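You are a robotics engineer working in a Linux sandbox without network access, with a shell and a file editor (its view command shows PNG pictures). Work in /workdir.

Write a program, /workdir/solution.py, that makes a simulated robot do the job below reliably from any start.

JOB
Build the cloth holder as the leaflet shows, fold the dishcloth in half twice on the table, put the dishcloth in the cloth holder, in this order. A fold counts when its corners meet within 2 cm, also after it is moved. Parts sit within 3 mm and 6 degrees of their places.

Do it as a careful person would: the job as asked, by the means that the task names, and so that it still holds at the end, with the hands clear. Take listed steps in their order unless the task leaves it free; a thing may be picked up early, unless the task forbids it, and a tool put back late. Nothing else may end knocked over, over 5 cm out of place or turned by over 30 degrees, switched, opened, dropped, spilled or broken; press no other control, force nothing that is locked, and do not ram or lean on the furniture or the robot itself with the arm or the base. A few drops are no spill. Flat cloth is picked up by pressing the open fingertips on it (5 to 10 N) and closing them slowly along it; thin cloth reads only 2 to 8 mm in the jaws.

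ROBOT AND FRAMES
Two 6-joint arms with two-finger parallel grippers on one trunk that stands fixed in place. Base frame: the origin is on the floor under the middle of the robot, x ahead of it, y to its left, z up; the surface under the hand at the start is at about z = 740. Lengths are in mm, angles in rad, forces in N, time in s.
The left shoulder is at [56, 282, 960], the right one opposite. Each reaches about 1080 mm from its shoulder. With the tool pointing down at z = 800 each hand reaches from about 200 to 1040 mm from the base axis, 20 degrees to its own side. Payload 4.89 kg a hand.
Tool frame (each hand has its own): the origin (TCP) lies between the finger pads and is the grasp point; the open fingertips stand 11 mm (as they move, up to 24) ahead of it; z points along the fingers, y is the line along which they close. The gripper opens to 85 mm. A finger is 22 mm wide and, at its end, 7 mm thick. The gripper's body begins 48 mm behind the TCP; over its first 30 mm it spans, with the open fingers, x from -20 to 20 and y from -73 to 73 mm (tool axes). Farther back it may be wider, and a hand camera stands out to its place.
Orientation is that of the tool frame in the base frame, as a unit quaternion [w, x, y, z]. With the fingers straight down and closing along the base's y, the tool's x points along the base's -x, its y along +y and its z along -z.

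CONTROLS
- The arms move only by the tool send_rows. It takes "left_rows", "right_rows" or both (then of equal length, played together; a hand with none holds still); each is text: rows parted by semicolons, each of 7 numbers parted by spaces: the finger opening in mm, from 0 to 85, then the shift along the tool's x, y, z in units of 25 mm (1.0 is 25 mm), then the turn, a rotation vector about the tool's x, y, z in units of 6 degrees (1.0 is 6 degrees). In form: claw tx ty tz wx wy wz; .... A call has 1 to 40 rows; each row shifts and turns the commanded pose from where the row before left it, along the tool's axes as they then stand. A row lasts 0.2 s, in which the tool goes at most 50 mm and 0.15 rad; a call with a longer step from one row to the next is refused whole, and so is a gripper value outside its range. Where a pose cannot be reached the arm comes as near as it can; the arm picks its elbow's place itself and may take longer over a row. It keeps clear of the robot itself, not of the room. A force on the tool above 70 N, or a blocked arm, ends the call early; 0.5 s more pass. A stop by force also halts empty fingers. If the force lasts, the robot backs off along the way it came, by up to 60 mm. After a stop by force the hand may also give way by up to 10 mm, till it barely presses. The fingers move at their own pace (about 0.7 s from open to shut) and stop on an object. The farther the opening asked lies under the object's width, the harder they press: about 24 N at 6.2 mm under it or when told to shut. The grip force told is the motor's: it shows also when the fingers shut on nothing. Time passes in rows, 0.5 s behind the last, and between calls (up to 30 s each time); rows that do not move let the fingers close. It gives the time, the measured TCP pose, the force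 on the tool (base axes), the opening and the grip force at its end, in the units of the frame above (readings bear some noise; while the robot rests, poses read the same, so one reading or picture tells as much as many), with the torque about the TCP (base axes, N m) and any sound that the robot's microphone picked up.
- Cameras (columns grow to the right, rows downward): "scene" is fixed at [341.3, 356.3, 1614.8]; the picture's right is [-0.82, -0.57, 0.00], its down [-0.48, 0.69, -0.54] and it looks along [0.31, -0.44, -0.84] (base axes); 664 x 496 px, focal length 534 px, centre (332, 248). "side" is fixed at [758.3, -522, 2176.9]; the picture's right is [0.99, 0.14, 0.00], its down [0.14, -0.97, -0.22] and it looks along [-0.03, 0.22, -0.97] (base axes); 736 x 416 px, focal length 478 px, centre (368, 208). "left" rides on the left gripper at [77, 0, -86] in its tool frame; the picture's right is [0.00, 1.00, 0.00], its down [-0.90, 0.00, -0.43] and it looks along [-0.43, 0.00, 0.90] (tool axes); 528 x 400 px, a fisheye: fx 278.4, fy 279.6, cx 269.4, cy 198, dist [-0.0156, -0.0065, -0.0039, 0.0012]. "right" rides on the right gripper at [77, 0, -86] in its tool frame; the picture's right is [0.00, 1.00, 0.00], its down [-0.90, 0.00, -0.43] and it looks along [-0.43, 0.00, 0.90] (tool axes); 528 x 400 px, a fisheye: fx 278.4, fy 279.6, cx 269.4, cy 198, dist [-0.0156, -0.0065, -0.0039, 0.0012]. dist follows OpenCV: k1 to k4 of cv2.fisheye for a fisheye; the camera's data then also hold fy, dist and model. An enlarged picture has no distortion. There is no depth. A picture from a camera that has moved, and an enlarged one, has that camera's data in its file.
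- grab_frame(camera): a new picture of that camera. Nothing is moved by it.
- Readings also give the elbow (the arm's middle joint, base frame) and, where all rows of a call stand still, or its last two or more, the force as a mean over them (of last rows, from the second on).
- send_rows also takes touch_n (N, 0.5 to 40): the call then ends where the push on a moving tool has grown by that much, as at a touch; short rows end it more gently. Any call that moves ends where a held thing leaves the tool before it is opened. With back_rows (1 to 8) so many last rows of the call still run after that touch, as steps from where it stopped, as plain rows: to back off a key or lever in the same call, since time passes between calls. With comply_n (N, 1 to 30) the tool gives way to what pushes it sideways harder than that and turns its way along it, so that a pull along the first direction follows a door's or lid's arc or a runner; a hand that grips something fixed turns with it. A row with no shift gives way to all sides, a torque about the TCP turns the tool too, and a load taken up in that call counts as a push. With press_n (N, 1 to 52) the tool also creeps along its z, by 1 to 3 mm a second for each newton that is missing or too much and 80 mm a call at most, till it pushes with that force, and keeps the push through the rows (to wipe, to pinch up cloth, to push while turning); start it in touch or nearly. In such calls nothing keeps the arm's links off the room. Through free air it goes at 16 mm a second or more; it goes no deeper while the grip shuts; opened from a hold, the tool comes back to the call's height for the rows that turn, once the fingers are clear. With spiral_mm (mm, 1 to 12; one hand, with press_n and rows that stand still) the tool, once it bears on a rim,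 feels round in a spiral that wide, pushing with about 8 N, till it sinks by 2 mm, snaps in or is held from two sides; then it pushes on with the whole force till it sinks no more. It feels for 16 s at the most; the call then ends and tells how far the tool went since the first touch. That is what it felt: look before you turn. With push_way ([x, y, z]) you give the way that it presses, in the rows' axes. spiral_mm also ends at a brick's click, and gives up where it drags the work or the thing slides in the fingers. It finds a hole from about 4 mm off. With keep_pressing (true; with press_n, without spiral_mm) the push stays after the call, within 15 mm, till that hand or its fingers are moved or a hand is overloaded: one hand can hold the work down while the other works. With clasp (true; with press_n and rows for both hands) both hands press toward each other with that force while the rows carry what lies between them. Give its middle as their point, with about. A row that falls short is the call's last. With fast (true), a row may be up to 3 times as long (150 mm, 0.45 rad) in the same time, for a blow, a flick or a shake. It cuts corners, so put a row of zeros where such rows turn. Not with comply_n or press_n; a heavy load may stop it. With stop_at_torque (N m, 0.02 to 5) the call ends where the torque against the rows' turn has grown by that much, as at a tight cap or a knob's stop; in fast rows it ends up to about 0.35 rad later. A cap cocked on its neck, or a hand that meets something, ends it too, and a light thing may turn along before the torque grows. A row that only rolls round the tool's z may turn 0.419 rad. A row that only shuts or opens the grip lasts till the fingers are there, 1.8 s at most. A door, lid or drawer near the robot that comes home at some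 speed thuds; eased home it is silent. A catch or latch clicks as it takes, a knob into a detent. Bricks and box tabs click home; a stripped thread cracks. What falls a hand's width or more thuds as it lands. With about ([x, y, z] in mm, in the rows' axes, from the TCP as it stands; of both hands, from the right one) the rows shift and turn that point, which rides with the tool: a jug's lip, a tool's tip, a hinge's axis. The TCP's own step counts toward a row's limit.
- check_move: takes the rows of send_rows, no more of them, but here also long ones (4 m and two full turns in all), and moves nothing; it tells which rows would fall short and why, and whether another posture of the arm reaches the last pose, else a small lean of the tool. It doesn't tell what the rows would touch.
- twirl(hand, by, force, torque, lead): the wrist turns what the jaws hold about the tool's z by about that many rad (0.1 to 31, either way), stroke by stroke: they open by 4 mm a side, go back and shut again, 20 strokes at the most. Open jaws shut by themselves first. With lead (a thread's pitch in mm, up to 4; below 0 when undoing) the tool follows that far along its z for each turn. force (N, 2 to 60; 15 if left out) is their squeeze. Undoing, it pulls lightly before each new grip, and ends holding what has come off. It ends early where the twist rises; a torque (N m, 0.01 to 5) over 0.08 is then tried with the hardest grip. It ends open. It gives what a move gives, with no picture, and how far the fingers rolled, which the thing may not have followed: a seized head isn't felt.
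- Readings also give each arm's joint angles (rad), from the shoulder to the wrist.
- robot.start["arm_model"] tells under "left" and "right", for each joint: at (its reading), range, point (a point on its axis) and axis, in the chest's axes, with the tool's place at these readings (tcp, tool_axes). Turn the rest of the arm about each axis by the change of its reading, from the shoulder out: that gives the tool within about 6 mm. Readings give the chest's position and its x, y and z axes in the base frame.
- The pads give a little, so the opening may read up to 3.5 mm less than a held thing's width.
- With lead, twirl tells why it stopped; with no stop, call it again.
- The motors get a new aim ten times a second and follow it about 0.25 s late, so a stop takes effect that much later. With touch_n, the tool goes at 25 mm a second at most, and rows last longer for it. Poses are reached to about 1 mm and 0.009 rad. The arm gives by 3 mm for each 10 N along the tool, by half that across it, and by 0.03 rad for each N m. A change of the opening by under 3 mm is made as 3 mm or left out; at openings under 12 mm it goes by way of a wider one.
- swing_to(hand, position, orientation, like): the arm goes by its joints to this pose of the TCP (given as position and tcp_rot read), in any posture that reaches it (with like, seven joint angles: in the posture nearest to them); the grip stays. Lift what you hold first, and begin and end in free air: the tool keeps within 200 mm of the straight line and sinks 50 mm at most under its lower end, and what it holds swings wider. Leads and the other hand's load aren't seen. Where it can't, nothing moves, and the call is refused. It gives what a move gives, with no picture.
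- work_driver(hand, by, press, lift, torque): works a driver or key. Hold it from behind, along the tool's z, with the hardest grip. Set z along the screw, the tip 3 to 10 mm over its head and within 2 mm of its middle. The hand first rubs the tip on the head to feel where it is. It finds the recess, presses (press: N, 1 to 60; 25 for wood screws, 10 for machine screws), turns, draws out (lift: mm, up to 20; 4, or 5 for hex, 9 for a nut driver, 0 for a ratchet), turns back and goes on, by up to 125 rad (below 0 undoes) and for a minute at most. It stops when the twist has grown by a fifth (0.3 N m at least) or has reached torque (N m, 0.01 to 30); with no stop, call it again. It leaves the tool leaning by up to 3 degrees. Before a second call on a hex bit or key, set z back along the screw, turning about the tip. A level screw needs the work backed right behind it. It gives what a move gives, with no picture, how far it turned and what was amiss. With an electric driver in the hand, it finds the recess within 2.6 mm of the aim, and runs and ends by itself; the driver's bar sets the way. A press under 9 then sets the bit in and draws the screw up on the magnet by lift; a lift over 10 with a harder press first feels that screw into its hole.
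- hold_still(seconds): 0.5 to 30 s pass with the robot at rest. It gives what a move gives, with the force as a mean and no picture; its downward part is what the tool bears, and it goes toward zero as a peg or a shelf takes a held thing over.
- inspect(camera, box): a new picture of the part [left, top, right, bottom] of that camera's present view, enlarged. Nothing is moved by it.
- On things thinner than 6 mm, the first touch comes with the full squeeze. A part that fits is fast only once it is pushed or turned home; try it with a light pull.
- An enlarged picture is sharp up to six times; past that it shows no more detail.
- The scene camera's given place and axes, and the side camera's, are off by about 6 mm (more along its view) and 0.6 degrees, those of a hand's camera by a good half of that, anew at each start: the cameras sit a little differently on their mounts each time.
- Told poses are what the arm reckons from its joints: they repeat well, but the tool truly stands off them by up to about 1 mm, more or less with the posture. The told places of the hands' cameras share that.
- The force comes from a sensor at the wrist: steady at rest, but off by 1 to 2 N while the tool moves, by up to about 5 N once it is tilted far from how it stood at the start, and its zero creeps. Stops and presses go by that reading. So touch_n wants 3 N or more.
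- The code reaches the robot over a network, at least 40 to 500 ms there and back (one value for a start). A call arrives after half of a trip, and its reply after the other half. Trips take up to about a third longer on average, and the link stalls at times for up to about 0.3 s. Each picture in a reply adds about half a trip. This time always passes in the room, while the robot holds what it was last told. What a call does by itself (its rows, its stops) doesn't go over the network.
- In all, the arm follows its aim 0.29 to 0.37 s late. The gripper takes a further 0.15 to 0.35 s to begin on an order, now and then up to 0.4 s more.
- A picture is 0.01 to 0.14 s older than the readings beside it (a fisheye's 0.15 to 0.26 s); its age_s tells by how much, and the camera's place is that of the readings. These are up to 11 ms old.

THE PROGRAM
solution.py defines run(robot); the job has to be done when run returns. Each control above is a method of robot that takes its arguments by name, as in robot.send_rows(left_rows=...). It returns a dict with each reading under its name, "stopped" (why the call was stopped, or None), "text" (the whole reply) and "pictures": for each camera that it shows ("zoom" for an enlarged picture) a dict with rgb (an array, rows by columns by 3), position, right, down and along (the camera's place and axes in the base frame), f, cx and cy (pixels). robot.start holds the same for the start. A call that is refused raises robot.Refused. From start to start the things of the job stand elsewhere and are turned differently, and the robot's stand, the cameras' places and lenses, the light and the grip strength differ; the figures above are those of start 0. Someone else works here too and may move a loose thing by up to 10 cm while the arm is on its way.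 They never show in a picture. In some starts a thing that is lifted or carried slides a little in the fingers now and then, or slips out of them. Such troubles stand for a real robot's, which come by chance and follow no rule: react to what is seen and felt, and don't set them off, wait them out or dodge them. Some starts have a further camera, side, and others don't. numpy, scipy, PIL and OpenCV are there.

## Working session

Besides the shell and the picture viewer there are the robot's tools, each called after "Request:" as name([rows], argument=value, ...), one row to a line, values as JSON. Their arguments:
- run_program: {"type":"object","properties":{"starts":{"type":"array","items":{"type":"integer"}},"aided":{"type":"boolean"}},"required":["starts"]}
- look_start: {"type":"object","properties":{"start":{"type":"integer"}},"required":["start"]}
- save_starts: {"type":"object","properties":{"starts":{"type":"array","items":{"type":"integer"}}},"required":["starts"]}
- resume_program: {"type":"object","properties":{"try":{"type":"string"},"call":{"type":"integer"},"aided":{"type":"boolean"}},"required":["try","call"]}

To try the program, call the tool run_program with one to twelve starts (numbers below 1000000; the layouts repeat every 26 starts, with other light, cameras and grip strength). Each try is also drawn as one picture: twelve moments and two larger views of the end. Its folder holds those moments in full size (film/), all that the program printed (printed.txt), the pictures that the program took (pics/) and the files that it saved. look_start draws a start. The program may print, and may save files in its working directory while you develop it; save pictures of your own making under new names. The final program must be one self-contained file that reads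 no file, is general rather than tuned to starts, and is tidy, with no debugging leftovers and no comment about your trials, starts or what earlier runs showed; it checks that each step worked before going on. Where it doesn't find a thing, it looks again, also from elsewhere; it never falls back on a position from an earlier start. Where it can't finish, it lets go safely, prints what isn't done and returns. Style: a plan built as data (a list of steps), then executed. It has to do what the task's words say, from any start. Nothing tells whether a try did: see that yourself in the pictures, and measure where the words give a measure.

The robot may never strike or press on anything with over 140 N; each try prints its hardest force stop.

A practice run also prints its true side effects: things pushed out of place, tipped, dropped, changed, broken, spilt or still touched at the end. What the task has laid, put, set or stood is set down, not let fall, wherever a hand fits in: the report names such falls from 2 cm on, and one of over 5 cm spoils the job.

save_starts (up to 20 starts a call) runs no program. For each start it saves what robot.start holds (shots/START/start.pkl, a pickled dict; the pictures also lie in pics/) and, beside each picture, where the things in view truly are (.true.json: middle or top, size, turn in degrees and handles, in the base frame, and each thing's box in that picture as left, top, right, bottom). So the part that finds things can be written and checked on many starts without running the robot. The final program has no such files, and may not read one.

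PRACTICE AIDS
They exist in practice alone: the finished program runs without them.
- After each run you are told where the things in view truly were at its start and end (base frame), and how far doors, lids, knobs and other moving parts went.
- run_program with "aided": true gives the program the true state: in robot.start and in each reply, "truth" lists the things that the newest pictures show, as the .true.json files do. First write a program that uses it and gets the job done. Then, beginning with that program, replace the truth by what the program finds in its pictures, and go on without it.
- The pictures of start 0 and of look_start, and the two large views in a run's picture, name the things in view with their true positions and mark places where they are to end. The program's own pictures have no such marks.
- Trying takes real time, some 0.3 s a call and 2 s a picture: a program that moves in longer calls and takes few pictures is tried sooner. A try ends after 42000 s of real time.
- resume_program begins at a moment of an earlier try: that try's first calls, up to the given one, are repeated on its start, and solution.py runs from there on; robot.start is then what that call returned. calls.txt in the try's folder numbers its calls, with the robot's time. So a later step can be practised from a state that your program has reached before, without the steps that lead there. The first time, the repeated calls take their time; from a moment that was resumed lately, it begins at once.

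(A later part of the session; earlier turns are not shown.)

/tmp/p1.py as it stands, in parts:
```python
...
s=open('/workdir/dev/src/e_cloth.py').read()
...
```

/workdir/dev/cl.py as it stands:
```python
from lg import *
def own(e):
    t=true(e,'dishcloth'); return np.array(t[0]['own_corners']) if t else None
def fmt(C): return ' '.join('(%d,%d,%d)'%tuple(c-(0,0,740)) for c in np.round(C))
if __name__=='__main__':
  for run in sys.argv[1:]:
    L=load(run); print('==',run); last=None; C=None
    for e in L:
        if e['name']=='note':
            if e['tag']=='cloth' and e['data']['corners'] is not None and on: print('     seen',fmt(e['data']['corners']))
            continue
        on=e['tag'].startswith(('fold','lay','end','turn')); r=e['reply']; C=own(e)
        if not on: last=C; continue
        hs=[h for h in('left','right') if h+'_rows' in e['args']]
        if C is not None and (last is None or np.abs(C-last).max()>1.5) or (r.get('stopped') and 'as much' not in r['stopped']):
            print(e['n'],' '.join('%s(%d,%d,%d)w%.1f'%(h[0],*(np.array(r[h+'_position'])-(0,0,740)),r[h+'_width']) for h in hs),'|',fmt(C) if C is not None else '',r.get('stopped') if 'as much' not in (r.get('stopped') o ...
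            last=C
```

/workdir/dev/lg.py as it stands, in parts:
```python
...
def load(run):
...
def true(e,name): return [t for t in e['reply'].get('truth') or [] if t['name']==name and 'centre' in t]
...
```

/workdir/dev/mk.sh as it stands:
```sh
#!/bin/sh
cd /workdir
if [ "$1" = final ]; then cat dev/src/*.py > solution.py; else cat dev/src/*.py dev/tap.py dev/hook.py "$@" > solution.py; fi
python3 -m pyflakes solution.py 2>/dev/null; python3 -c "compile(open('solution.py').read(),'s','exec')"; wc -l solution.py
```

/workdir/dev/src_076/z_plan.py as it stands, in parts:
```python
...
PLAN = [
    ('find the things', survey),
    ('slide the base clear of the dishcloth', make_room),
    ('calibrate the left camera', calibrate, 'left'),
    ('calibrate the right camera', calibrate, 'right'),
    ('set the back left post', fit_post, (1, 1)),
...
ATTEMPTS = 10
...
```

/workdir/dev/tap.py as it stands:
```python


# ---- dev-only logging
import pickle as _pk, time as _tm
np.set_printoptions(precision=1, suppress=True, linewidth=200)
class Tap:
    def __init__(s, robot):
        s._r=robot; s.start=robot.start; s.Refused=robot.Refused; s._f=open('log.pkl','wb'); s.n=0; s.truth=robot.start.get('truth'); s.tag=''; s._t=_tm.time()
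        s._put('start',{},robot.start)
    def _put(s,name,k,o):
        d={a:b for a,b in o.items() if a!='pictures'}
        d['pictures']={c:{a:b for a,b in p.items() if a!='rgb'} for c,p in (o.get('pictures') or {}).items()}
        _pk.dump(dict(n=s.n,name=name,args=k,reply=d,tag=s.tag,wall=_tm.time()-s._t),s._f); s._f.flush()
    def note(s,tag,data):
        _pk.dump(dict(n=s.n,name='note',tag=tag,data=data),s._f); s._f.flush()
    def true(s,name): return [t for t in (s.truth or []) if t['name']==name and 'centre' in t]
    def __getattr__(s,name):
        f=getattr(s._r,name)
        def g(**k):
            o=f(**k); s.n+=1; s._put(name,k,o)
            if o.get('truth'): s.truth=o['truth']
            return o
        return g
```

Request:
run_program(starts=[1156,1157,1158,1159,1160,1161,1162,1163,1164,1165,1166,1167])

```text
start 1156: the program ran to its end; ended at 803 s after 341 calls; force stops 0; side effects: none; picture: runs/077_start1156/film.png
truly, at the start (base frame, mm): cloth holder middle [681.0, 98.0, 754.0], turned -103.0 degrees; corner post middle [605.0, -355.0, 784.0], turned -90.0 degrees; corner post middle [665.0, -355.0, 784.0], turned -90.0 degrees; corner post middle [725.0, -355.0, 784.0], turned -90.0 degrees; corner post middle [785.0, -355.0, 784.0], turned -90.0 degrees; holder rail middle [667.0, -594.0, 752.0], turned 110.0 degrees; holder rail middle [695.0, -470.0, 757.0], turned -90.0 degrees; holder rail middle [695.0, -415.0, 757.0], turned -90.0 degrees; dishcloth middle [706.0, -130.0, 747.0], its own corners [[556.0, 19.0, 781.0], [549.0, -272.0, 745.0], [853.0, -280.0, 743.0], [839.0, 22.0, 743.0]], 100% lying open; table top [895.0, -140.0, 740.0], turned 90.0 degrees; cloth holder top [681.0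, 98.0, 754.0], turned -103.0 degrees; rail board middle [695.0, -440.0, 750.0], turned -90.0 degrees
truly, at the end (base frame, mm): cloth holder middle [732.0, 187.0, 754.0], turned -89.0 degrees; corner post middle [834.0, 293.0, 788.0], turned -90.0 degrees; corner post middle [626.0, 288.0, 788.0], turned -90.0 degrees; corner post middle [838.0, 85.0, 788.0], turned -90.0 degrees; corner post middle [630.0, 81.0, 788.0], turned -88.0 degrees; holder rail middle [836.0, 189.0, 815.0], turned 1.0 degrees; holder rail middle [734.0, 82.0, 801.0], turned -89.0 degrees; holder rail middle [730.0, 290.0, 801.0], turned -89.0 degrees; dishcloth middle [730.0, 180.0, 770.0], its own corners [[651.0, 122.0, 757.0], [659.0, 118.0, 774.0], [644.0, 119.0, 768.0], [648.0, 120.0, 762.0]], 26% lying open; table top [895.0, -140.0, 740.0], turned 90.0 degrees; cloth holder top [732.0, 187.0, 754.0], turned -89.0 degrees; rail board middle [695.0, -440.0, 750.0], turned -90.0 degrees; red t-shirt middle [795.0, 567.0, 742.0], its own corners (two of the hem, then the upper outer ends) [[628.0, 335.0, 742.0], [961.0, 335.0, 742.0], [1047.0, 681.0, 743.0], [542.0, 681.0, 743.0]], the middle of its top edge [795.0, 769.0, 742.0], 100% lying open

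start 1157: the program ran to its end; ended at 786 s after 346 calls; force stops 0; side effects: none; picture: runs/077_start1157/film.png
truly, at the start (base frame, mm): cloth holder middle [835.0, 134.0, 754.0], turned -100.0 degrees; corner post middle [705.0, -305.0, 784.0], turned -90.0 degrees; corner post middle [765.0, -305.0, 784.0], turned -90.0 degrees; corner post middle [825.0, -305.0, 784.0], turned -90.0 degrees; corner post middle [885.0, -305.0, 784.0], turned -90.0 degrees; holder rail middle [783.0, -560.0, 747.0], turned 80.0 degrees; holder rail middle [728.0, -423.0, 757.0], turned -100.0 degrees; holder rail middle [795.0, -365.0, 757.0], turned -90.0 degrees; dishcloth middle [806.0, -80.0, 748.0], its own corners [[669.0, 80.0, 743.0], [649.0, -222.0, 745.0], [953.0, -230.0, 743.0], [953.0, 61.0, 756.0]], 100% lying open; table top [995.0, -90.0, 740.0], turned 90.0 degrees; cloth holder top [835.0, 134.0, 754.0], turned -100.0 degrees; rail board middle [795.0, -390.0, 750.0], turned -90.0 degrees
truly, at the end (base frame, mm): cloth holder middle [748.0, 234.0, 754.0], turned -91.0 degrees; corner post middle [853.0, 336.0, 788.0], turned -90.0 degrees; corner post middle [646.0, 340.0, 788.0], turned -90.0 degrees; corner post middle [849.0, 128.0, 788.0], turned -91.0 degrees; corner post middle [641.0, 132.0, 788.0], turned -90.0 degrees; holder rail middle [851.0, 232.0, 815.0], turned -1.0 degrees; holder rail middle [745.0, 130.0, 801.0], turned -91.0 degrees; holder rail middle [749.0, 338.0, 801.0], turned -91.0 degrees; dishcloth middle [745.0, 230.0, 771.0], its own corners [[665.0, 177.0, 757.0], [668.0, 175.0, 774.0], [654.0, 180.0, 767.0], [657.0, 182.0, 761.0]], 26% lying open; table top [995.0, -90.0, 740.0], turned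 90.0 degrees; cloth holder top [748.0, 234.0, 754.0], turned -91.0 degrees

start 1158: the program ran to its end; ended at 1193 s after 467 calls; force stops 0; side effects: none; picture: runs/077_start1158/film.png
truly, at the start (base frame, mm): cloth holder middle [607.0, 98.0, 754.0], turned -84.0 degrees; corner post middle [555.0, -405.0, 784.0], turned -90.0 degrees; corner post middle [615.0, -405.0, 784.0], turned -90.0 degrees; corner post middle [675.0, -405.0, 784.0], turned -90.0 degrees; corner post middle [735.0, -405.0, 784.0], turned -90.0 degrees; holder rail middle [635.0, -652.0, 752.0], turned -114.0 degrees; holder rail middle [645.0, -520.0, 757.0], turned -90.0 degrees; holder rail middle [645.0, -465.0, 757.0], turned -90.0 degrees; dishcloth middle [655.0, -179.0, 743.0], its own corners [[502.0, -25.0, 757.0], [497.0, -321.0, 745.0], [800.0, -332.0, 743.0], [804.0, -30.0, 743.0]], 100% lying open; table top [845.0, -190.0, 740.0], turned 90.0 degrees; cloth holder top [607.0, 98.0, 754.0], turned -84.0 degrees; rail board middle [645.0, -490.0, 750.0], turned -90.0 degrees; cloth holder leaflet middle [977.0, -221.0, 873.0], turned -69.0 degrees
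truly, at the end (base frame, mm): cloth holder middle [681.0, 165.0, 754.0], turned -89.0 degrees; corner post middle [555.0, -405.0, 784.0], turned -90.0 degrees; corner post middle [615.0, -405.0, 784.0], turned -90.0 degrees; corner post middle [675.0, -405.0, 784.0], turned -90.0 degrees; corner post middle [735.0, -405.0, 784.0], turned -90.0 degrees; holder rail middle [635.0, -652.0, 752.0], turned -114.0 degrees; holder rail middle [645.0, -520.0, 757.0], turned -90.0 degrees; holder rail middle [645.0, -465.0, 757.0], turned -90.0 degrees; dishcloth middle [639.0, -126.0, 749.0], its own corners [[577.0, 40.0, 744.0], [487.0, -169.0, 745.0], [752.0, -295.0, 743.0], [716.0, 2.0, 743.0]], 67% lying open; table top [845.0, -190.0, 740.0], turned 90.0 degrees; cloth holder top [681.0, 165.0, 754.0], turned -89.0 degrees; cloth holder leaflet middle [977.0, -221.0, 873.0], turned -69.0 degrees
slide the base clear of the dishcloth: the dishcloth hung on to the base
slide the base clear of the dishcloth: the dishcloth hung on to the base
slide the base clear of the dishcloth: the dishcloth hung on to the base
slide the base clear of the dishcloth: the dishcloth hung on to the base
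slide the base clear of the dishcloth: the dishcloth hung on to the base
slide the base clear of the dishcloth: the dishcloth hung on to the base
slide the base clear of the dishcloth: the dishcloth hung on to the base
slide the base clear of the dishcloth: the dishcloth hung on to the base
slide the base clear of the dishcloth: the dishcloth hung on to the base
slide the base clear of the dishcloth: the dishcloth hung on to the base
Not done: slide the base clear of the dishcloth; calibrate the left camera; calibrate the right camera; set the back left post; set the front left post; set the back right post; set the front right post; put on the left rail; put on the right rail; put on the back rail; fold the dishcloth in half; turn its end to the front; fold it in half again; turn its corners to the front right; lay it into the holder; take the hands clear

start 1159: the program ran to its end; ended at 790 s after 343 calls; force stops 0; side effects: none; picture: runs/077_start1159/film.png
truly, at the start (base frame, mm): cloth holder middle [780.0, 251.0, 754.0], turned -94.0 degrees; corner post middle [655.0, -305.0, 784.0], turned -90.0 degrees; corner post middle [715.0, -305.0, 784.0], turned -90.0 degrees; corner post middle [775.0, -305.0, 784.0], turned -90.0 degrees; corner post middle [835.0, -305.0, 784.0], turned -90.0 degrees; holder rail middle [688.0, -530.0, 747.0], turned -99.0 degrees; holder rail middle [745.0, -420.0, 757.0], turned -90.0 degrees; holder rail middle [779.0, -357.0, 757.0], turned -97.0 degrees; dishcloth middle [756.0, -81.0, 743.0], its own corners [[601.0, 77.0, 743.0], [598.0, -225.0, 745.0], [902.0, -233.0, 743.0], [904.0, 69.0, 743.0]], 100% lying open; table top [945.0, -90.0, 740.0], turned 90.0 degrees; cloth holder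 top [780.0, 251.0, 754.0], turned -94.0 degrees
truly, at the end (base frame, mm): cloth holder middle [747.0, 241.0, 754.0], turned -90.0 degrees; corner post middle [851.0, 345.0, 788.0], turned -90.0 degrees; corner post middle [644.0, 345.0, 788.0], turned -90.0 degrees; corner post middle [852.0, 137.0, 788.0], turned -89.0 degrees; corner post middle [643.0, 137.0, 788.0], turned -90.0 degrees; holder rail middle [852.0, 240.0, 815.0], turned -180.0 degrees; holder rail middle [747.0, 137.0, 801.0], turned -90.0 degrees; holder rail middle [748.0, 345.0, 801.0], turned -90.0 degrees; dishcloth middle [752.0, 230.0, 773.0], its own corners [[680.0, 173.0, 757.0], [676.0, 177.0, 774.0], [666.0, 176.0, 765.0], [672.0, 172.0, 762.0]], 24% lying open; table top [945.0, -90.0, 740.0], turned 90.0 degrees; cloth holder top [747.0, 241.0, 754.0], turned -90.0 degrees

start 1160: the program ran to its end; ended at 963 s after 414 calls; force stops 0; side effects: none; picture: runs/077_start1160/film.png
truly, at the start (base frame, mm): cloth holder middle [649.0, 183.0, 754.0], turned -103.0 degrees; corner post middle [555.0, -355.0, 784.0], turned -90.0 degrees; corner post middle [615.0, -355.0, 784.0], turned -90.0 degrees; corner post middle [675.0, -355.0, 784.0], turned -90.0 degrees; corner post middle [735.0, -355.0, 784.0], turned -90.0 degrees; holder rail middle [604.0, -611.0, 754.0], turned -11.0 degrees; holder rail middle [591.0, -457.0, 757.0], turned 89.0 degrees; holder rail middle [645.0, -415.0, 757.0], turned -90.0 degrees; dishcloth middle [656.0, -131.0, 743.0], its own corners [[501.0, 27.0, 743.0], [498.0, -275.0, 745.0], [802.0, -283.0, 743.0], [804.0, 19.0, 743.0]], 100% lying open; table top [845.0, -140.0, 740.0], turned 90.0 degrees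; cloth holder top [649.0, 183.0, 754.0], turned -103.0 degrees; rail board middle [645.0, -440.0, 750.0], turned -90.0 degrees; red t-shirt middle [745.0, 566.0, 742.0], its own corners (two of the hem, then the upper outer ends) [[578.0, 335.0, 742.0], [911.0, 335.0, 742.0], [997.0, 681.0, 743.0], [493.0, 681.0, 743.0]], the middle of its top edge [745.0, 769.0, 742.0], 100% lying open; cloth holder leaflet middle [1001.0, -161.0, 873.0], turned -78.0 degrees
truly, at the end (base frame, mm): cloth holder middle [688.0, 191.0, 754.0], turned -93.0 degrees; corner post middle [797.0, 290.0, 788.0], turned -64.0 degrees; corner post middle [589.0, 300.0, 788.0], turned -90.0 degrees; corner post middle [786.0, 82.0, 788.0], turned -96.0 degrees; corner post middle [579.0, 92.0, 788.0], turned -90.0 degrees; holder rail middle [792.0, 186.0, 815.0], turned -3.0 degrees; holder rail middle [682.0, 87.0, 801.0], turned 87.0 degrees; holder rail middle [693.0, 295.0, 801.0], turned -93.0 degrees; dishcloth middle [687.0, 187.0, 771.0], its own corners [[604.0, 136.0, 757.0], [610.0, 133.0, 774.0], [597.0, 136.0, 768.0], [600.0, 136.0, 762.0]], 26% lying open; table top [845.0, -140.0, 740.0], turned 90.0 degrees; cloth holder top [688.0, 191.0, 754.0], turned -93.0 degrees; rail board middle [645.0, -440.0, 750.0], turned -90.0 degrees; red t-shirt middle [745.0, 566.0, 742.0], its own corners (two of the hem, then the upper outer ends) [[578.0, 335.0, 742.0], [911.0, 335.0, 742.0], [997.0, 681.0, 743.0], [493.0, 681.0, 743.0]], the middle of its top edge [745.0, 769.0, 742.0], 100% lying open
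set the back left post: a move was stopped in row 9 (left hand): the held thing left the tool; the commanded pose is now the measured one
set the back right post: the post did not go into its socket
put on the back rail: a move was stopped in row 5 (left hand): the held thing left the tool; the commanded pose is now the measured one

start 1161: the program ran to its end; ended at 825 s after 377 calls; force stops 0; side effects: none; picture: runs/077_start1161/film.png
truly, at the start (base frame, mm): cloth holder middle [869.0, 203.0, 754.0], turned -94.0 degrees; corner post middle [712.0, -346.0, 784.0], turned -95.0 degrees; corner post middle [772.0, -352.0, 784.0], turned -95.0 degrees; corner post middle [832.0, -357.0, 784.0], turned -95.0 degrees; corner post middle [891.0, -362.0, 784.0], turned -95.0 degrees; holder rail middle [737.0, -608.0, 753.0], turned -140.0 degrees; holder rail middle [792.0, -469.0, 757.0], turned -95.0 degrees; holder rail middle [796.0, -414.0, 757.0], turned -95.0 degrees; dishcloth middle [806.0, -131.0, 743.0], its own corners [[651.0, 27.0, 743.0], [648.0, -275.0, 745.0], [952.0, -283.0, 743.0], [954.0, 19.0, 743.0]], 100% lying open; table top [995.0, -140.0, 740.0], turned 90.0 degrees; cloth holder top [869.0, 203.0, 754.0], turned -94.0 degrees; rail board middle [794.0, -439.0, 750.0], turned -95.0 degrees
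truly, at the end (base frame, mm): cloth holder middle [748.0, 197.0, 754.0], turned -91.0 degrees; corner post middle [854.0, 299.0, 788.0], turned -77.0 degrees; corner post middle [646.0, 302.0, 788.0], turned -97.0 degrees; corner post middle [851.0, 91.0, 788.0], turned -95.0 degrees; corner post middle [643.0, 94.0, 788.0], turned -95.0 degrees; holder rail middle [852.0, 195.0, 815.0], turned 179.0 degrees; holder rail middle [747.0, 92.0, 801.0], turned -91.0 degrees; holder rail middle [750.0, 300.0, 801.0], turned -91.0 degrees; dishcloth middle [749.0, 190.0, 771.0], its own corners [[679.0, 125.0, 757.0], [673.0, 133.0, 773.0], [665.0, 133.0, 765.0], [669.0, 131.0, 761.0]], 25% lying open; table top [995.0, -140.0, 740.0], turned 90.0 degrees; cloth holder top [748.0, 197.0, 754.0], turned -91.0 degrees
set the back left post: a move was stopped in row 13 (left hand): the held thing left the tool; the commanded pose is now the measured one

start 1162: the program ran to its end; ended at 761 s after 317 calls; force stops 0; side effects: none; picture: runs/077_start1162/film.png
truly, at the start (base frame, mm): cloth holder middle [639.0, 103.0, 755.0], turned -107.0 degrees; corner post middle [555.0, -405.0, 784.0], turned -90.0 degrees; corner post middle [615.0, -405.0, 784.0], turned -90.0 degrees; corner post middle [675.0, -405.0, 784.0], turned -90.0 degrees; corner post middle [735.0, -405.0, 784.0], turned -90.0 degrees; holder rail middle [634.0, -672.0, 747.0], turned -57.0 degrees; holder rail middle [645.0, -520.0, 757.0], turned -90.0 degrees; holder rail middle [645.0, -465.0, 757.0], turned -90.0 degrees; dishcloth middle [657.0, -180.0, 743.0], its own corners [[506.0, -21.0, 743.0], [499.0, -323.0, 745.0], [801.0, -332.0, 743.0], [804.0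, -30.0, 743.0]], 100% lying open; table top [845.0, -190.0, 740.0], turned 90.0 degrees; cloth holder top [639.0, 103.0, 755.0], turned -107.0 degrees; rail board middle [645.0, -490.0, 750.0], turned -90.0 degrees; cloth holder leaflet middle [963.0, -79.0, 873.0], turned -93.0 degrees
truly, at the end (base frame, mm): cloth holder middle [672.0, 132.0, 754.0], turned -92.0 degrees; corner post middle [780.0, 232.0, 788.0], turned -89.0 degrees; corner post middle [572.0, 240.0, 788.0], turned -90.0 degrees; corner post middle [772.0, 24.0, 788.0], turned -90.0 degrees; corner post middle [564.0, 32.0, 788.0], turned -90.0 degrees; holder rail middle [776.0, 128.0, 815.0], turned 178.0 degrees; holder rail middle [668.0, 28.0, 801.0], turned -92.0 degrees; holder rail middle [677.0, 236.0, 801.0], turned -92.0 degrees; dishcloth middle [671.0, 126.0, 770.0], its own corners [[589.0, 76.0, 757.0], [595.0, 69.0, 774.0], [583.0, 69.0, 767.0], [586.0, 74.0, 762.0]], 26% lying open; table top [845.0, -190.0, 740.0], turned 90.0 degrees; cloth holder top [672.0, 132.0, 754.0], turned -92.0 degrees; rail board middle [645.0, -490.0, 750.0], turned -90.0 degrees; red t-shirt middle [745.0, 516.0, 742.0], its own corners (two of the hem, then the upper outer ends) [[578.0, 285.0, 742.0], [911.0, 285.0, 742.0], [997.0, 631.0, 743.0], [493.0, 631.0, 743.0]], the middle of its top edge [745.0, 719.0, 742.0], 100% lying open

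start 1163: the program ran to its end; ended at 877 s after 352 calls; force stops 0; side effects: none; picture: runs/077_start1163/film.png
truly, at the start (base frame, mm): cloth holder middle [827.0, 192.0, 754.0], turned -56.0 degrees; corner post middle [687.0, -307.0, 784.0], turned -95.0 degrees; corner post middle [747.0, -313.0, 784.0], turned -95.0 degrees; corner post middle [807.0, -318.0, 784.0], turned -95.0 degrees; corner post middle [867.0, -323.0, 784.0], turned -95.0 degrees; holder rail middle [729.0, -557.0, 753.0], turned -123.0 degrees; holder rail middle [767.0, -430.0, 757.0], turned -95.0 degrees; holder rail middle [647.0, -262.0, 756.0], turned 2.0 degrees; dishcloth middle [805.0, -80.0, 745.0], its own corners [[657.0, 80.0, 743.0], [655.0, -219.0, 759.0], [952.0, -231.0, 743.0], [947.0, 72.0, 743.0]], 100% lying open; table top [995.0, -90.0, 740.0], turned 90.0 degrees; cloth holder top [827.0, 192.0, 754.0], turned -56.0 degrees; rail board middle [770.0, -400.0, 750.0], turned -95.0 degrees; red t-shirt middle [895.0, 616.0, 742.0], its own corners (two of the hem, then the upper outer ends) [[728.0, 385.0, 742.0], [1061.0, 385.0, 742.0], [1147.0, 731.0, 743.0], [643.0, 731.0, 743.0]], the middle of its top edge [895.0, 819.0, 742.0], 100% lying open
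truly, at the end (base frame, mm): cloth holder middle [761.0, 249.0, 754.0], turned -88.0 degrees; corner post middle [861.0, 357.0, 788.0], turned -95.0 degrees; corner post middle [653.0, 349.0, 788.0], turned -96.0 degrees; corner post middle [868.0, 149.0, 788.0], turned -96.0 degrees; corner post middle [661.0, 142.0, 788.0], turned -96.0 degrees; holder rail middle [865.0, 253.0, 815.0], turned -178.0 degrees; holder rail middle [764.0, 145.0, 801.0], turned -88.0 degrees; holder rail middle [757.0, 353.0, 801.0], turned 92.0 degrees; dishcloth middle [761.0, 242.0, 771.0], its own corners [[687.0, 184.0, 757.0], [687.0, 185.0, 774.0], [675.0, 186.0, 767.0], [678.0, 185.0, 762.0]], 25% lying open; table top [995.0, -90.0, 740.0], turned 90.0 degrees; cloth holder top [761.0, 249.0, 754.0], turned -88.0 degrees

start 1164: the program ran to its end; ended at 621 s after 304 calls; force stops 0; side effects: none; picture: runs/077_start1164/film.png
truly, at the start (base frame, mm): cloth holder middle [634.0, 328.0, 754.0], turned -85.0 degrees; corner post middle [496.0, -204.0, 784.0], turned -93.0 degrees; corner post middle [556.0, -207.0, 784.0], turned -93.0 degrees; corner post middle [616.0, -210.0, 784.0], turned -93.0 degrees; corner post middle [676.0, -212.0, 784.0], turned -93.0 degrees; holder rail middle [563.0, -402.0, 757.0], turned -89.0 degrees; holder rail middle [581.0, -323.0, 757.0], turned -93.0 degrees; holder rail middle [499.0, -269.0, 757.0], turned 94.0 degrees; dishcloth middle [606.0, 19.0, 743.0], its own corners [[451.0, 177.0, 743.0], [448.0, -125.0, 745.0], [752.0, -133.0, 743.0], [754.0, 169.0, 743.0]], 100% lying open; table top [795.0, 10.0, 740.0], turned 90.0 degrees; cloth holder top [634.0, 328.0, 754.0], turned -85.0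 degrees; rail board middle [582.0, -293.0, 750.0], turned -93.0 degrees; red t-shirt middle [695.0, 716.0, 742.0], its own corners (two of the hem, then the upper outer ends) [[528.0, 485.0, 742.0], [861.0, 485.0, 742.0], [947.0, 831.0, 743.0], [443.0, 831.0, 743.0]], the middle of its top edge [695.0, 919.0, 742.0], 100% lying open; cloth holder leaflet middle [894.0, 41.0, 873.0], turned -94.0 degrees
truly, at the end (base frame, mm): cloth holder middle [630.0, 344.0, 754.0], turned -90.0 degrees; corner post middle [735.0, 448.0, 788.0], turned -93.0 degrees; corner post middle [526.0, 448.0, 788.0], turned -92.0 degrees; corner post middle [734.0, 240.0, 788.0], turned -93.0 degrees; corner post middle [526.0, 241.0, 788.0], turned -93.0 degrees; holder rail middle [735.0, 343.0, 815.0], turned 180.0 degrees; holder rail middle [630.0, 240.0, 801.0], turned -90.0 degrees; holder rail middle [630.0, 448.0, 801.0], turned 90.0 degrees; dishcloth middle [629.0, 340.0, 771.0], its own corners [[550.0, 284.0, 757.0], [554.0, 281.0, 774.0], [540.0, 283.0, 767.0], [547.0, 284.0, 762.0]], 26% lying open; table top [795.0, 10.0, 740.0], turned 90.0 degrees; cloth holder top [630.0, 344.0, 754.0], turned -90.0 degrees; red t-shirt middle [695.0, 716.0, 742.0], its own corners (two of the hem, then the upper outer ends) [[528.0, 485.0, 742.0], [861.0, 485.0, 742.0], [947.0, 831.0, 743.0], [443.0, 831.0, 743.0]], the middle of its top edge [695.0, 919.0, 742.0], 100% lying open
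set the back left post: no post stands in the socket
set the back left post: no post stands in the socket
set the back left post: no post stands in the socket

start 1165: the program ran to its end; ended at 907 s after 364 calls; force stops 0; side effects: none; picture: runs/077_start1165/film.png
truly, at the start (base frame, mm): cloth holder middle [696.0, 200.0, 754.0], turned -66.0 degrees; corner post middle [605.0, -205.0, 784.0], turned -90.0 degrees; corner post middle [665.0, -205.0, 784.0], turned -90.0 degrees; corner post middle [725.0, -205.0, 784.0], turned -90.0 degrees; corner post middle [785.0, -205.0, 784.0], turned -90.0 degrees; holder rail middle [695.0, -375.0, 757.0], turned -90.0 degrees; holder rail middle [695.0, -320.0, 757.0], turned -90.0 degrees; holder rail middle [543.0, -283.0, 747.0], turned -1.0 degrees; dishcloth middle [706.0, 20.0, 749.0], its own corners [[553.0, 174.0, 748.0], [548.0, -118.0, 745.0], [850.0, -131.0, 743.0], [852.0, 162.0, 779.0]], 100% lying open; table top [895.0, 10.0, 740.0], turned 90.0 degrees; cloth holder top [696.0, 200.0, 754.0], turned -66.0 degrees; rail board middle [695.0, -290.0, 750.0], turned -90.0 degrees
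truly, at the end (base frame, mm): cloth holder middle [723.0, 337.0, 754.0], turned -91.0 degrees; corner post middle [829.0, 438.0, 788.0], turned -89.0 degrees; corner post middle [621.0, 443.0, 788.0], turned -90.0 degrees; corner post middle [824.0, 230.0, 788.0], turned -90.0 degrees; corner post middle [616.0, 235.0, 788.0], turned -90.0 degrees; holder rail middle [827.0, 334.0, 815.0], turned 179.0 degrees; holder rail middle [721.0, 232.0, 801.0], turned -91.0 degrees; holder rail middle [725.0, 440.0, 801.0], turned 89.0 degrees; dishcloth middle [723.0, 331.0, 771.0], its own corners [[645.0, 277.0, 757.0], [648.0, 275.0, 775.0], [634.0, 276.0, 766.0], [639.0, 273.0, 762.0]], 26% lying open; table top [895.0, 10.0, 740.0], turned 90.0 degrees; cloth holder top [723.0, 337.0, 754.0], turned -91.0 degrees; red t-shirt middle [795.0, 716.0, 742.0], its own corners (two of the hem, then the upper outer ends) [[628.0, 485.0, 742.0], [961.0, 485.0, 742.0], [1047.0, 831.0, 743.0], [543.0, 831.0, 743.0]], the middle of its top edge [795.0, 919.0, 742.0], 100% lying open
slide the base clear of the dishcloth: the base does not come to its place

start 1166: the program ran to its end; ended at 734 s after 330 calls; force stops 0; side effects: none; picture: runs/077_start1166/film.png
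truly, at the start (base frame, mm): cloth holder middle [775.0, 301.0, 754.0], turned -87.0 degrees; corner post middle [705.0, -255.0, 784.0], turned -90.0 degrees; corner post middle [765.0, -255.0, 784.0], turned -90.0 degrees; corner post middle [825.0, -255.0, 784.0], turned -90.0 degrees; corner post middle [885.0, -255.0, 784.0], turned -90.0 degrees; holder rail middle [743.0, -509.0, 754.0], turned 173.0 degrees; holder rail middle [795.0, -370.0, 757.0], turned -90.0 degrees; holder rail middle [795.0, -315.0, 757.0], turned -90.0 degrees; dishcloth middle [806.0, -31.0, 743.0], its own corners [[651.0, 127.0, 743.0], [648.0, -175.0, 745.0], [952.0, -183.0, 743.0], [954.0, 119.0, 743.0]], 100% lying open; table top [995.0, -40.0, 740.0], turned 90.0 degrees; cloth holder top [775.0, 301.0, 754.0], turned -87.0 degrees; rail board middle [795.0, -340.0, 750.0], turned -90.0 degrees
truly, at the end (base frame, mm): cloth holder middle [764.0, 290.0, 754.0], turned -92.0 degrees; corner post middle [871.0, 390.0, 788.0], turned -92.0 degrees; corner post middle [663.0, 396.0, 788.0], turned -91.0 degrees; corner post middle [865.0, 182.0, 788.0], turned -91.0 degrees; corner post middle [657.0, 189.0, 788.0], turned -90.0 degrees; holder rail middle [868.0, 286.0, 815.0], turned 178.0 degrees; holder rail middle [762.0, 186.0, 801.0], turned -92.0 degrees; holder rail middle [768.0, 393.0, 801.0], turned -92.0 degrees; dishcloth middle [762.0, 285.0, 770.0], its own corners [[679.0, 230.0, 757.0], [687.0, 228.0, 774.0], [671.0, 233.0, 767.0], [678.0, 230.0, 762.0]], 26% lying open; table top [995.0, -40.0, 740.0], turned 90.0 degrees; cloth holder top [764.0, 290.0, 754.0], turned -92.0 degrees

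start 1167: the program ran to its end; ended at 785 s after 329 calls; force stops 0; side effects: none; picture: runs/077_start1167/film.png
truly, at the start (base frame, mm): cloth holder middle [680.0, 167.0, 754.0], turned -72.0 degrees; corner post middle [555.0, -255.0, 784.0], turned -90.0 degrees; corner post middle [615.0, -255.0, 784.0], turned -90.0 degrees; corner post middle [675.0, -255.0, 784.0], turned -90.0 degrees; corner post middle [735.0, -255.0, 784.0], turned -90.0 degrees; holder rail middle [584.0, -484.0, 747.0], turned -89.0 degrees; holder rail middle [645.0, -370.0, 757.0], turned -90.0 degrees; holder rail middle [645.0, -315.0, 757.0], turned -90.0 degrees; dishcloth middle [656.0, -30.0, 748.0], its own corners [[508.0, 126.0, 743.0], [498.0, -170.0, 745.0], [800.0, -181.0, 743.0], [799.0, 114.0, 775.0]], 100% lying open; table top [845.0, -40.0, 740.0], turned 90.0 degrees; cloth holder top [680.0, 167.0, 754.0], turned -72.0 degrees; rail board middle [645.0, -340.0, 750.0], turned -90.0 degrees; red t-shirt middle [745.0, 666.0, 742.0], its own corners (two of the hem, then the upper outer ends) [[578.0, 435.0, 742.0], [911.0, 435.0, 742.0], [997.0, 781.0, 743.0], [493.0, 781.0, 743.0]], the middle of its top edge [745.0, 869.0, 742.0], 100% lying open
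truly, at the end (base frame, mm): cloth holder middle [675.0, 283.0, 754.0], turned -91.0 degrees; corner post middle [780.0, 385.0, 788.0], turned -90.0 degrees; corner post middle [572.0, 388.0, 788.0], turned -90.0 degrees; corner post middle [778.0, 178.0, 788.0], turned -89.0 degrees; corner post middle [570.0, 180.0, 788.0], turned -90.0 degrees; holder rail middle [779.0, 282.0, 815.0], turned 179.0 degrees; holder rail middle [674.0, 178.0, 801.0], turned -91.0 degrees; holder rail middle [676.0, 387.0, 801.0], turned -91.0 degrees; dishcloth middle [680.0, 273.0, 772.0], its own corners [[606.0, 216.0, 757.0], [600.0, 219.0, 775.0], [592.0, 223.0, 760.0], [601.0, 216.0, 762.0]], 25% lying open; table top [845.0, -40.0, 740.0], turned 90.0 degrees; cloth holder top [675.0, 283.0, 754.0], turned -91.0 degrees; red t-shirt middle [745.0, 666.0, 742.0], its own corners (two of the hem, then the upper outer ends) [[578.0, 435.0, 742.0], [911.0, 435.0, 742.0], [997.0, 781.0, 743.0], [493.0, 781.0, 743.0]], the middle of its top edge [745.0, 869.0, 742.0], 100% lying open
```

View /workdir/runs/077_start1158/film.png

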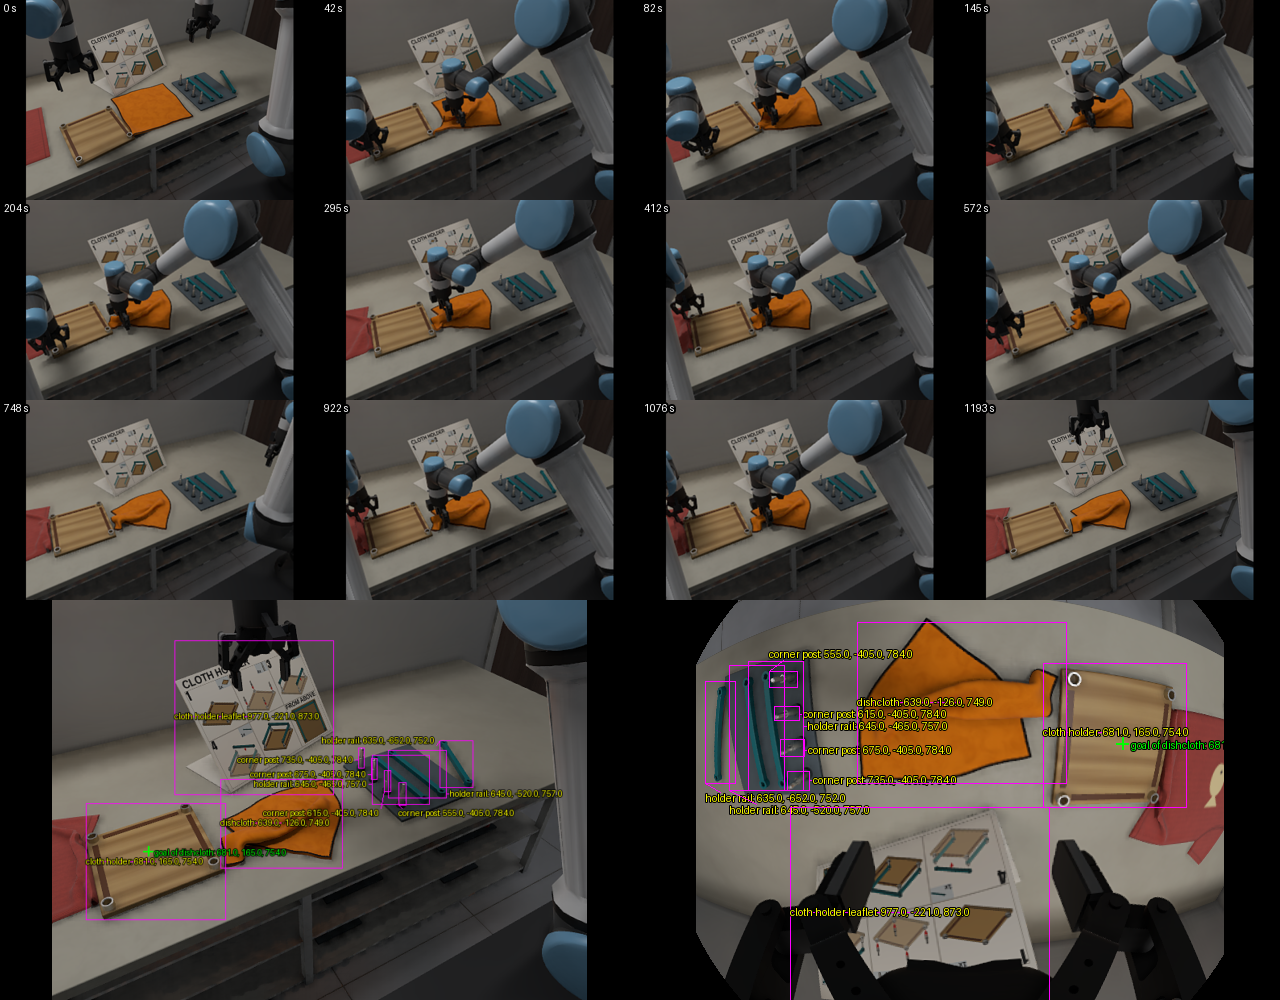

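```bash
cd /workdir && cp -r dev/src dev/src_077 && sed -n '/^def base_goal/,$p' dev/src/c_bench.py; sed -n 1,22p dev/src/c_bench.py
```

```text
def base_goal(bench):
    """Where the base is square to the table, clear of the cloth and back from the edge, yet well within reach."""
    cloth_side = np.percentile(bench.cloth.outline[:, 1], 90) + HEM
    for margin in range(115, 30, -10):
        goal = base_part((bench.edge + margin + BASE_HALF, cloth_side + FOLDING_ROOM + BASE_HALF), 0)
        if all(bench.reaches(hand, goal.at(x + 30, -SOCKET)) for hand, x in zip(HANDS, (SOCKET, -SOCKET))):
            break
    return goal


def base_gap(bench, points):
    """How far points are from the base; below zero where they lie over it."""
    return np.abs(((points - bench.base.position) @ bench.base.axes)[..., :2]).max(axis=-1) - BASE_HALF


def pin_cloth(bench):
    """Holds the cloth down with the right hand beside the place where it touches the base, if it does."""
    arms, cloth = bench.arms, bench.cloth
    touching = cloth.outline[base_gap(bench, cloth.outline) < HEM + 12]
    if arms.pinning or not len(touching):
        return
    spots = np.linspace(touching.mean(axis=0), 2 * cloth.middle - touching.mean(axis=0), 60)
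    spot = spots[np.argmax(np.minimum(base_gap(bench, spots), 62))]
    arms.travel('right', at_height(spot, TABLE + 45), pointing_down(np.pi / 2), claw=85)
    arms.lower('right', at_height(spot, TABLE + 5))
    if arms.position('right')[2] > FLOOR + tip_ahead(85) - 3:
        raise Trouble('something lies where the dishcloth is to be held')
    arms.grip(['right'], [85] * 4, press_n=25, keep_pressing=True)
    arms.pinning = 'right'


def unpin_cloth(bench):
    if bench.arms.pinning:
        bench.arms.pinning = None
        bench.arms.rise('right')
        locate_cloth(bench)


def work_loose(bench, unloaded):
    """Rocks the held base until the pinned cloth no longer pulls at it."""
    arms = bench.arms
    position, axes = arms.pose('left')
    for _ in range(10):
        pull = unloaded[1] - arms.force('left')[1]
        if pull > 6:
            position[1] += 6 if pull < 15 else 3
            rocking = [(position + shift, axes) for shift in ((20, 0, 0), (-25, 0, 0), (20, 0, 0), (-5, 4, 0))]
            arms.play(arms.tracks({'left': rocking}, 20))
    arms.grip(['left'], [52])
    unpin_cloth(bench)


def drag_base(bench, corner, goal):
    """Takes the base by a socket and slides it toward a pose."""
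    arms, yaw = bench.arms, wrap(bench.base.yaw, np.pi / 2)
    swing = np.clip(wrap(goal.yaw - bench.base.yaw), -0.8, 0.8)
    start = bench.socket(corner) + 26.5 * UP
    end = goal.at(SOCKET * corner[0], SOCKET * corner[1], 26.5)
    arms.travel('left', start + 65 * UP, pointing_down(yaw), claw=52)
    if arms.lower('left', start, step=5):
        raise Trouble('something is in the way at the socket')
    unloaded = arms.force('left')
    arms.grip(['left'], [35, 0])
    if abs(arms.width('left') - 22) < 4 and arms.play(arms.tracks({'left': [(end, pointing_down(yaw + swing))]}, 8)):
        bench.base = goal
        if arms.pinning and unloaded[1] - arms.force('left')[1] > 8:
            return work_loose(bench, unloaded)
    arms.grip(['left'], [52])


def slide_base(bench, goal, tolerance=14):
    for _ in range(8):
        locate_base(bench)
        shifts = {corner: flat_distance(goal.at(SOCKET * corner[0], SOCKET * corner[1]), bench.socket(corner))
                  for corner in CORNERS}
        if max(shifts.values()) < tolerance:
            return unpin_cloth(bench)
        pin_cloth(bench)
        free = [corner for corner in CORNERS if bench.reaches('left', bench.socket(corner))
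                and not (bench.arms.pinning and bench.socket(corner)[1] < bench.base.position[1] + 20)]
        if not free:
            raise Trouble('no socket is free to take the base by')
        drag_base(bench, max(free, key=shifts.get), goal)
    raise Trouble('the base does not come to its place')


def make_room(bench):
    """Slides the base to its place; if the cloth hangs on to it, the base is pulled farther aside first."""
    slide_base(bench, bench.home)
    if base_gap(bench, bench.cloth.outline).min() < HEM + 8:
        slide_base(bench, base_part(bench.home.at(0, 30), 0))
        raise Trouble('the dishcloth hung on to the base')


def locate_cloth(bench):
    """Looks from above at the cloth's top layer and at the table's edge before it."""
    middle, level, distance = bench.cloth.middle, CLOTH_LEVELS[bench.folds], (440, 440, 300)[bench.folds]
    for extra in (0, 100, 100, 100):
        view = bench.arms.look('right', at_height(middle, level), 0.48 * (distance + extra), distance + extra)
        sheet = find_cloth([view], at_height(middle, level), 280)
        if sheet:
            bench.cloth = sheet
            edge = find_table_edge([view], np.array([bench.edge + 25, sheet.middle[1], TABLE]))
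            if edge is not None and abs(edge - bench.edge) < 15:
                bench.edge = edge
            return
        middle, = bench.search(lambda view, place: [spot for spot in [spot_cloth([view])] if spot is not None],
                               [middle], 560, 'dishcloth')
    raise Trouble('the outline of the dishcloth was not seen')


# ---------------------------------------------------------------- what is known of the table

class Bench:
    """The robot together with what it has last seen of the things on the table."""

    def __init__(self, robot):
        self.arms = Arms(robot)
        self.edge = None        # x of the table's front edge
        self.cloth = None       # the cloth's top layer
        self.folds = 0
        self.board = None       # the middle of the board that the parts come on
        self.base = None
        self.home = None        # where the base is to stand
        self.posts = []         # loose standing posts
        self.rails = []         # loose rails
        self.filled = set()     # the sockets that have got their posts
        self.railed = set()     # the sides that have got their rails
        self.lost = []          # where to look for missing parts, the likeliest place first

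    def nearer_hand(self, point):
```

```bash
cd /workdir && cat > dev/room.py <<'E'

PLAN[:]=PLAN[:2]; ATTEMPTS=2
E
dev/mk.sh dev/room.py
```

```text
1590 solution.py
```

Request:
run_program(starts=[1158], aided=true)

```text
start 1158: the program ran to its end; ended at 292 s after 120 calls; force stops 0; side effects: none; picture: runs/078_start1158/film.png
truly, at the start (base frame, mm): cloth holder middle [607.0, 98.0, 754.0], turned -84.0 degrees; corner post middle [555.0, -405.0, 784.0], turned -90.0 degrees; corner post middle [615.0, -405.0, 784.0], turned -90.0 degrees; corner post middle [675.0, -405.0, 784.0], turned -90.0 degrees; corner post middle [735.0, -405.0, 784.0], turned -90.0 degrees; holder rail middle [635.0, -652.0, 752.0], turned -114.0 degrees; holder rail middle [645.0, -520.0, 757.0], turned -90.0 degrees; holder rail middle [645.0, -465.0, 757.0], turned -90.0 degrees; dishcloth middle [655.0, -179.0, 743.0], its own corners [[502.0, -25.0, 757.0], [497.0, -321.0, 745.0], [800.0, -332.0, 743.0], [804.0, -30.0, 743.0]], 100% lying open; table top [845.0, -190.0, 740.0], turned 90.0 degrees; cloth holder top [607.0, 98.0, 754.0], turned -84.0 degrees; rail board middle [645.0, -490.0, 750.0], turned -90.0 degrees; cloth holder leaflet middle [977.0, -221.0, 873.0], turned -69.0 degrees
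truly, at the end (base frame, mm): cloth holder middle [682.0, 170.0, 754.0], turned -89.0 degrees; corner post middle [555.0, -405.0, 784.0], turned -90.0 degrees; corner post middle [615.0, -405.0, 784.0], turned -90.0 degrees; corner post middle [675.0, -405.0, 784.0], turned -90.0 degrees; corner post middle [735.0, -405.0, 784.0], turned -90.0 degrees; holder rail middle [635.0, -652.0, 752.0], turned -114.0 degrees; holder rail middle [645.0, -520.0, 757.0], turned -90.0 degrees; holder rail middle [645.0, -465.0, 757.0], turned -90.0 degrees; dishcloth middle [642.0, -156.0, 745.0], its own corners [[560.0, 27.0, 743.0], [475.0, -255.0, 745.0], [770.0, -321.0, 743.0], [768.0, -19.0, 743.0]], 89% lying open; table top [845.0, -190.0, 740.0], turned 90.0 degrees; cloth holder top [682.0, 170.0, 754.0], turned -89.0 degrees; cloth holder leaflet middle [977.0, -221.0, 873.0], turned -69.0 degrees; red t-shirt middle [745.0, 517.0, 742.0], its own corners (two of the hem, then the upper outer ends) [[581.0, 289.0, 742.0], [909.0, 287.0, 742.0], [997.0, 631.0, 742.0], [492.0, 631.0, 742.0]], the middle of its top edge [745.0, 719.0, 742.0], 100% lying open
slide the base clear of the dishcloth: the dishcloth hung on to the base
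slide the base clear of the dishcloth: the dishcloth hung on to the base
Not done: slide the base clear of the dishcloth
wall 721
```

```bash
cd /workdir/dev && cat > rm.py <<'E'
from lg import *
from cl import own,fmt
for run in sys.argv[1:]:
    L=load(run); print('==',run); last=None
    for e in L:
        if e['name']!='send_rows' or not e['tag'].startswith('slide the'): continue
        r=e['reply']; C=own(e); b=true(e,'cloth holder')
        if C is None or not b: continue
        now=np.vstack([C,b[0]['centre']])
        if last is None or np.abs(now-last).max()>1.5 or e['args'].get('press_n'):
            print(e['n'],' '.join('%s(%d,%d,%d)F(%d,%d,%d)'%(h[0],*(np.array(r[h+'_position'])-(0,0,740)),*r[h+'_wrist_force']) for h in('left','right')),'B(%d,%d)'%tuple(b[0]['centre'][:2]),fmt(C))
        last=now
E
python3 rm.py 078_start1158 072_start1054 069_start1002
```

```text
== 078_start1158
4 l(639,97,305)F(0,0,0) r(662,-465,475)F(0,0,0) B(607,98) (502,-25,17) (497,-321,5) (800,-332,3) (804,-30,3)
9 l(430,693,222)F(0,0,0) r(606,-90,13)F(-1,0,24) B(607,98) (502,-25,17) (497,-320,5) (800,-332,3) (804,-29,3)
10 l(492,188,105)F(0,0,0) r(606,-89,11)F(-1,0,22) B(607,98) (502,-26,17) (496,-318,5) (800,-330,3) (801,-29,3)
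13 l(575,238,39)F(0,-16,0) r(607,-86,10)F(0,11,22) B(665,123) (536,28,16) (482,-268,5) (779,-331,3) (799,-29,3)
14 l(571,245,39)F(2,-14,0) r(606,-86,9)F(-1,10,23) B(666,136) (544,33,16) (480,-260,5) (775,-329,3) (794,-28,3)
15 l(570,248,40)F(3,-14,0) r(606,-86,3)F(-1,9,21) B(667,143) (550,35,16) (479,-255,5) (773,-326,3) (782,-24,3)
16 l(571,254,40)F(3,-13,0) r(606,-86,-2)F(0,9,20) B(668,153) (554,41,16) (477,-247,5) (770,-324,3) (775,-23,3)
17 l(592,260,40)F(0,0,0) r(606,-88,-3)F(0,4,20) B(659,151) (552,20,19) (476,-249,5) (769,-323,3) (773,-22,3)
19 l(593,260,40)F(0,0,0) r(606,-90,140)F(0,0,0) B(659,151) (553,21,20) (475,-254,5) (769,-324,3) (775,-22,3)
29 l(430,693,221)F(0,0,0) r(592,-44,12)F(0,0,21) B(659,151) (553,20,19) (475,-254,5) (769,-324,3) (775,-22,3)
30 l(750,262,104)F(0,0,0) r(593,-44,11)F(-2,-1,23) B(659,151) (553,20,19) (475,-254,5) (769,-323,3) (773,-21,3)
32 l(750,264,41)F(0,3,0) r(593,-44,11)F(-2,-2,23) B(659,149) (552,20,19) (475,-254,5) (769,-323,3) (773,-21,3)
33 l(783,242,39)F(-2,0,0) r(593,-44,11)F(-2,-1,23) B(678,138) (555,22,19) (475,-254,5) (769,-323,3) (773,-21,3)
48 l(430,694,220)F(0,0,0) r(598,-49,12)F(0,0,20) B(678,138) (555,21,19) (475,-255,5) (769,-323,3) (773,-21,3)
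52 l(782,271,40)F(-1,-3,0) r(598,-49,11)F(0,0,23) B(684,161) (556,26,3) (475,-255,5) (769,-323,3) (773,-21,3)
59 l(576,271,40)F(0,-3,1) r(598,-49,11)F(0,0,24) B(681,170) (555,26,3) (475,-255,5) (769,-323,3) (771,-20,3)
73 l(786,65,41)F(0,3,0) r(428,-692,221)F(0,0,0) B(681,168) (555,27,3) (475,-255,5) (769,-323,3) (772,-20,3)
74 l(783,36,40)F(0,4,0) r(428,-692,221)F(0,0,0) B(685,146) (555,27,3) (475,-255,5) (769,-323,3) (772,-20,3)
81 l(429,693,222)F(0,0,0) r(592,-35,14)F(0,0,23) B(685,146) (554,28,3) (475,-255,5) (769,-322,3) (771,-20,3)
85 l(576,242,39)F(1,0,0) r(592,-35,13)F(0,-1,25) B(679,138) (555,17,2) (475,-255,5) (769,-322,3) (771,-20,3)
100 l(429,693,221)F(0,0,0) r(600,-50,12)F(0,0,21) B(679,138) (554,16,3) (475,-255,5) (769,-322,3) (770,-20,3)
101 l(783,238,105)F(0,0,0) r(600,-50,11)F(-2,-1,24) B(679,138) (554,16,3) (475,-255,5) (769,-321,3) (768,-19,3)
103 l(783,239,41)F(-1,3,0) r(600,-50,11)F(-1,0,24) B(678,136) (553,15,3) (475,-255,5) (769,-321,3) (768,-19,3)
104 l(783,270,40)F(-3,-3,3) r(600,-50,11)F(-2,-1,25) B(685,160) (559,26,3) (475,-255,5) (769,-321,3) (768,-19,3)
111 l(575,272,40)F(0,-2,0) r(599,-50,11)F(-1,0,24) B(682,169) (560,26,3) (475,-255,5) (770,-321,3) (767,-19,3)
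== 072_start1054
4 l(643,99,304)F(0,0,0) r(667,-463,474)F(0,0,0) B(607,98) (502,-25,17) (497,-321,5) (800,-332,3) (803,-30,3)
9 l(430,693,220)F(0,0,0) r(608,-87,12)F(-1,0,21) B(607,98) (502,-25,17) (496,-321,5) (800,-332,3) (803,-30,3)
10 l(499,191,104)F(0,0,1) r(609,-87,11)F(0,0,24) B(607,98) (502,-26,17) (496,-320,5) (800,-331,3) (801,-29,3)
13 l(564,236,41)F(0,0,0) r(609,-85,11)F(-1,4,23) B(634,112) (519,-2,17) (485,-291,5) (786,-332,3) (801,-30,3)
20 l(579,246,40)F(0,0,0) r(609,-85,10)F(0,4,23) B(652,120) (536,0,18) (479,-275,5) (777,-331,3) (800,-30,3)
27 l(578,246,40)F(-1,-2,0) r(609,-85,10)F(0,3,22) B(664,133) (535,2,3) (479,-275,5) (777,-331,3) (799,-30,3)
34 l(786,246,39)F(-1,-2,0) r(609,-85,10)F(0,1,24) B(672,147) (535,2,3) (479,-275,5) (777,-331,3) (798,-30,3)
41 l(579,246,39)F(-1,1,0) r(609,-85,10)F(0,4,23) B(675,141) (535,2,3) (479,-275,5) (777,-331,3) (798,-29,3)
45 l(713,141,304)F(0,0,0) r(608,-86,139)F(0,0,0) B(675,141) (519,-2,3) (479,-275,5) (777,-331,3) (801,-30,3)
== 069_start1002
7 l(640,97,304)F(0,0,0) r(668,-460,475)F(0,0,0) B(607,98) (502,-25,17) (497,-321,5) (800,-332,3) (803,-30,3)
12 l(430,693,222)F(0,0,0) r(614,-87,12)F(0,-1,20) B(607,98) (502,-26,17) (496,-320,5) (800,-332,3) (803,-30,3)
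13 l(494,189,105)F(0,0,0) r(614,-86,11)F(-1,-1,25) B(607,98) (502,-26,17) (496,-319,5) (800,-331,3) (800,-29,3)
16 l(506,239,40)F(4,-19,0) r(612,-83,11)F(-4,10,25) B(618,145) (511,26,16) (479,-270,5) (777,-328,3) (795,-27,3)
17 l(502,247,40)F(4,-16,0) r(613,-83,11)F(-3,11,23) B(621,161) (523,35,16) (476,-259,5) (772,-328,3) (796,-28,3)
18 l(500,253,40)F(1,-1,0) r(613,-85,10)F(-1,3,24) B(618,168) (517,0,3) (477,-273,5) (775,-329,3) (797,-28,3)
20 l(500,253,40)F(0,0,0) r(613,-86,64)F(0,0,0) B(618,168) (507,0,3) (477,-273,5) (775,-329,3) (802,-28,3)
30 l(715,39,40)F(0,2,0) r(432,-693,219)F(0,0,0) B(610,141) (507,0,3) (477,-273,5) (775,-329,3) (802,-28,3)
```

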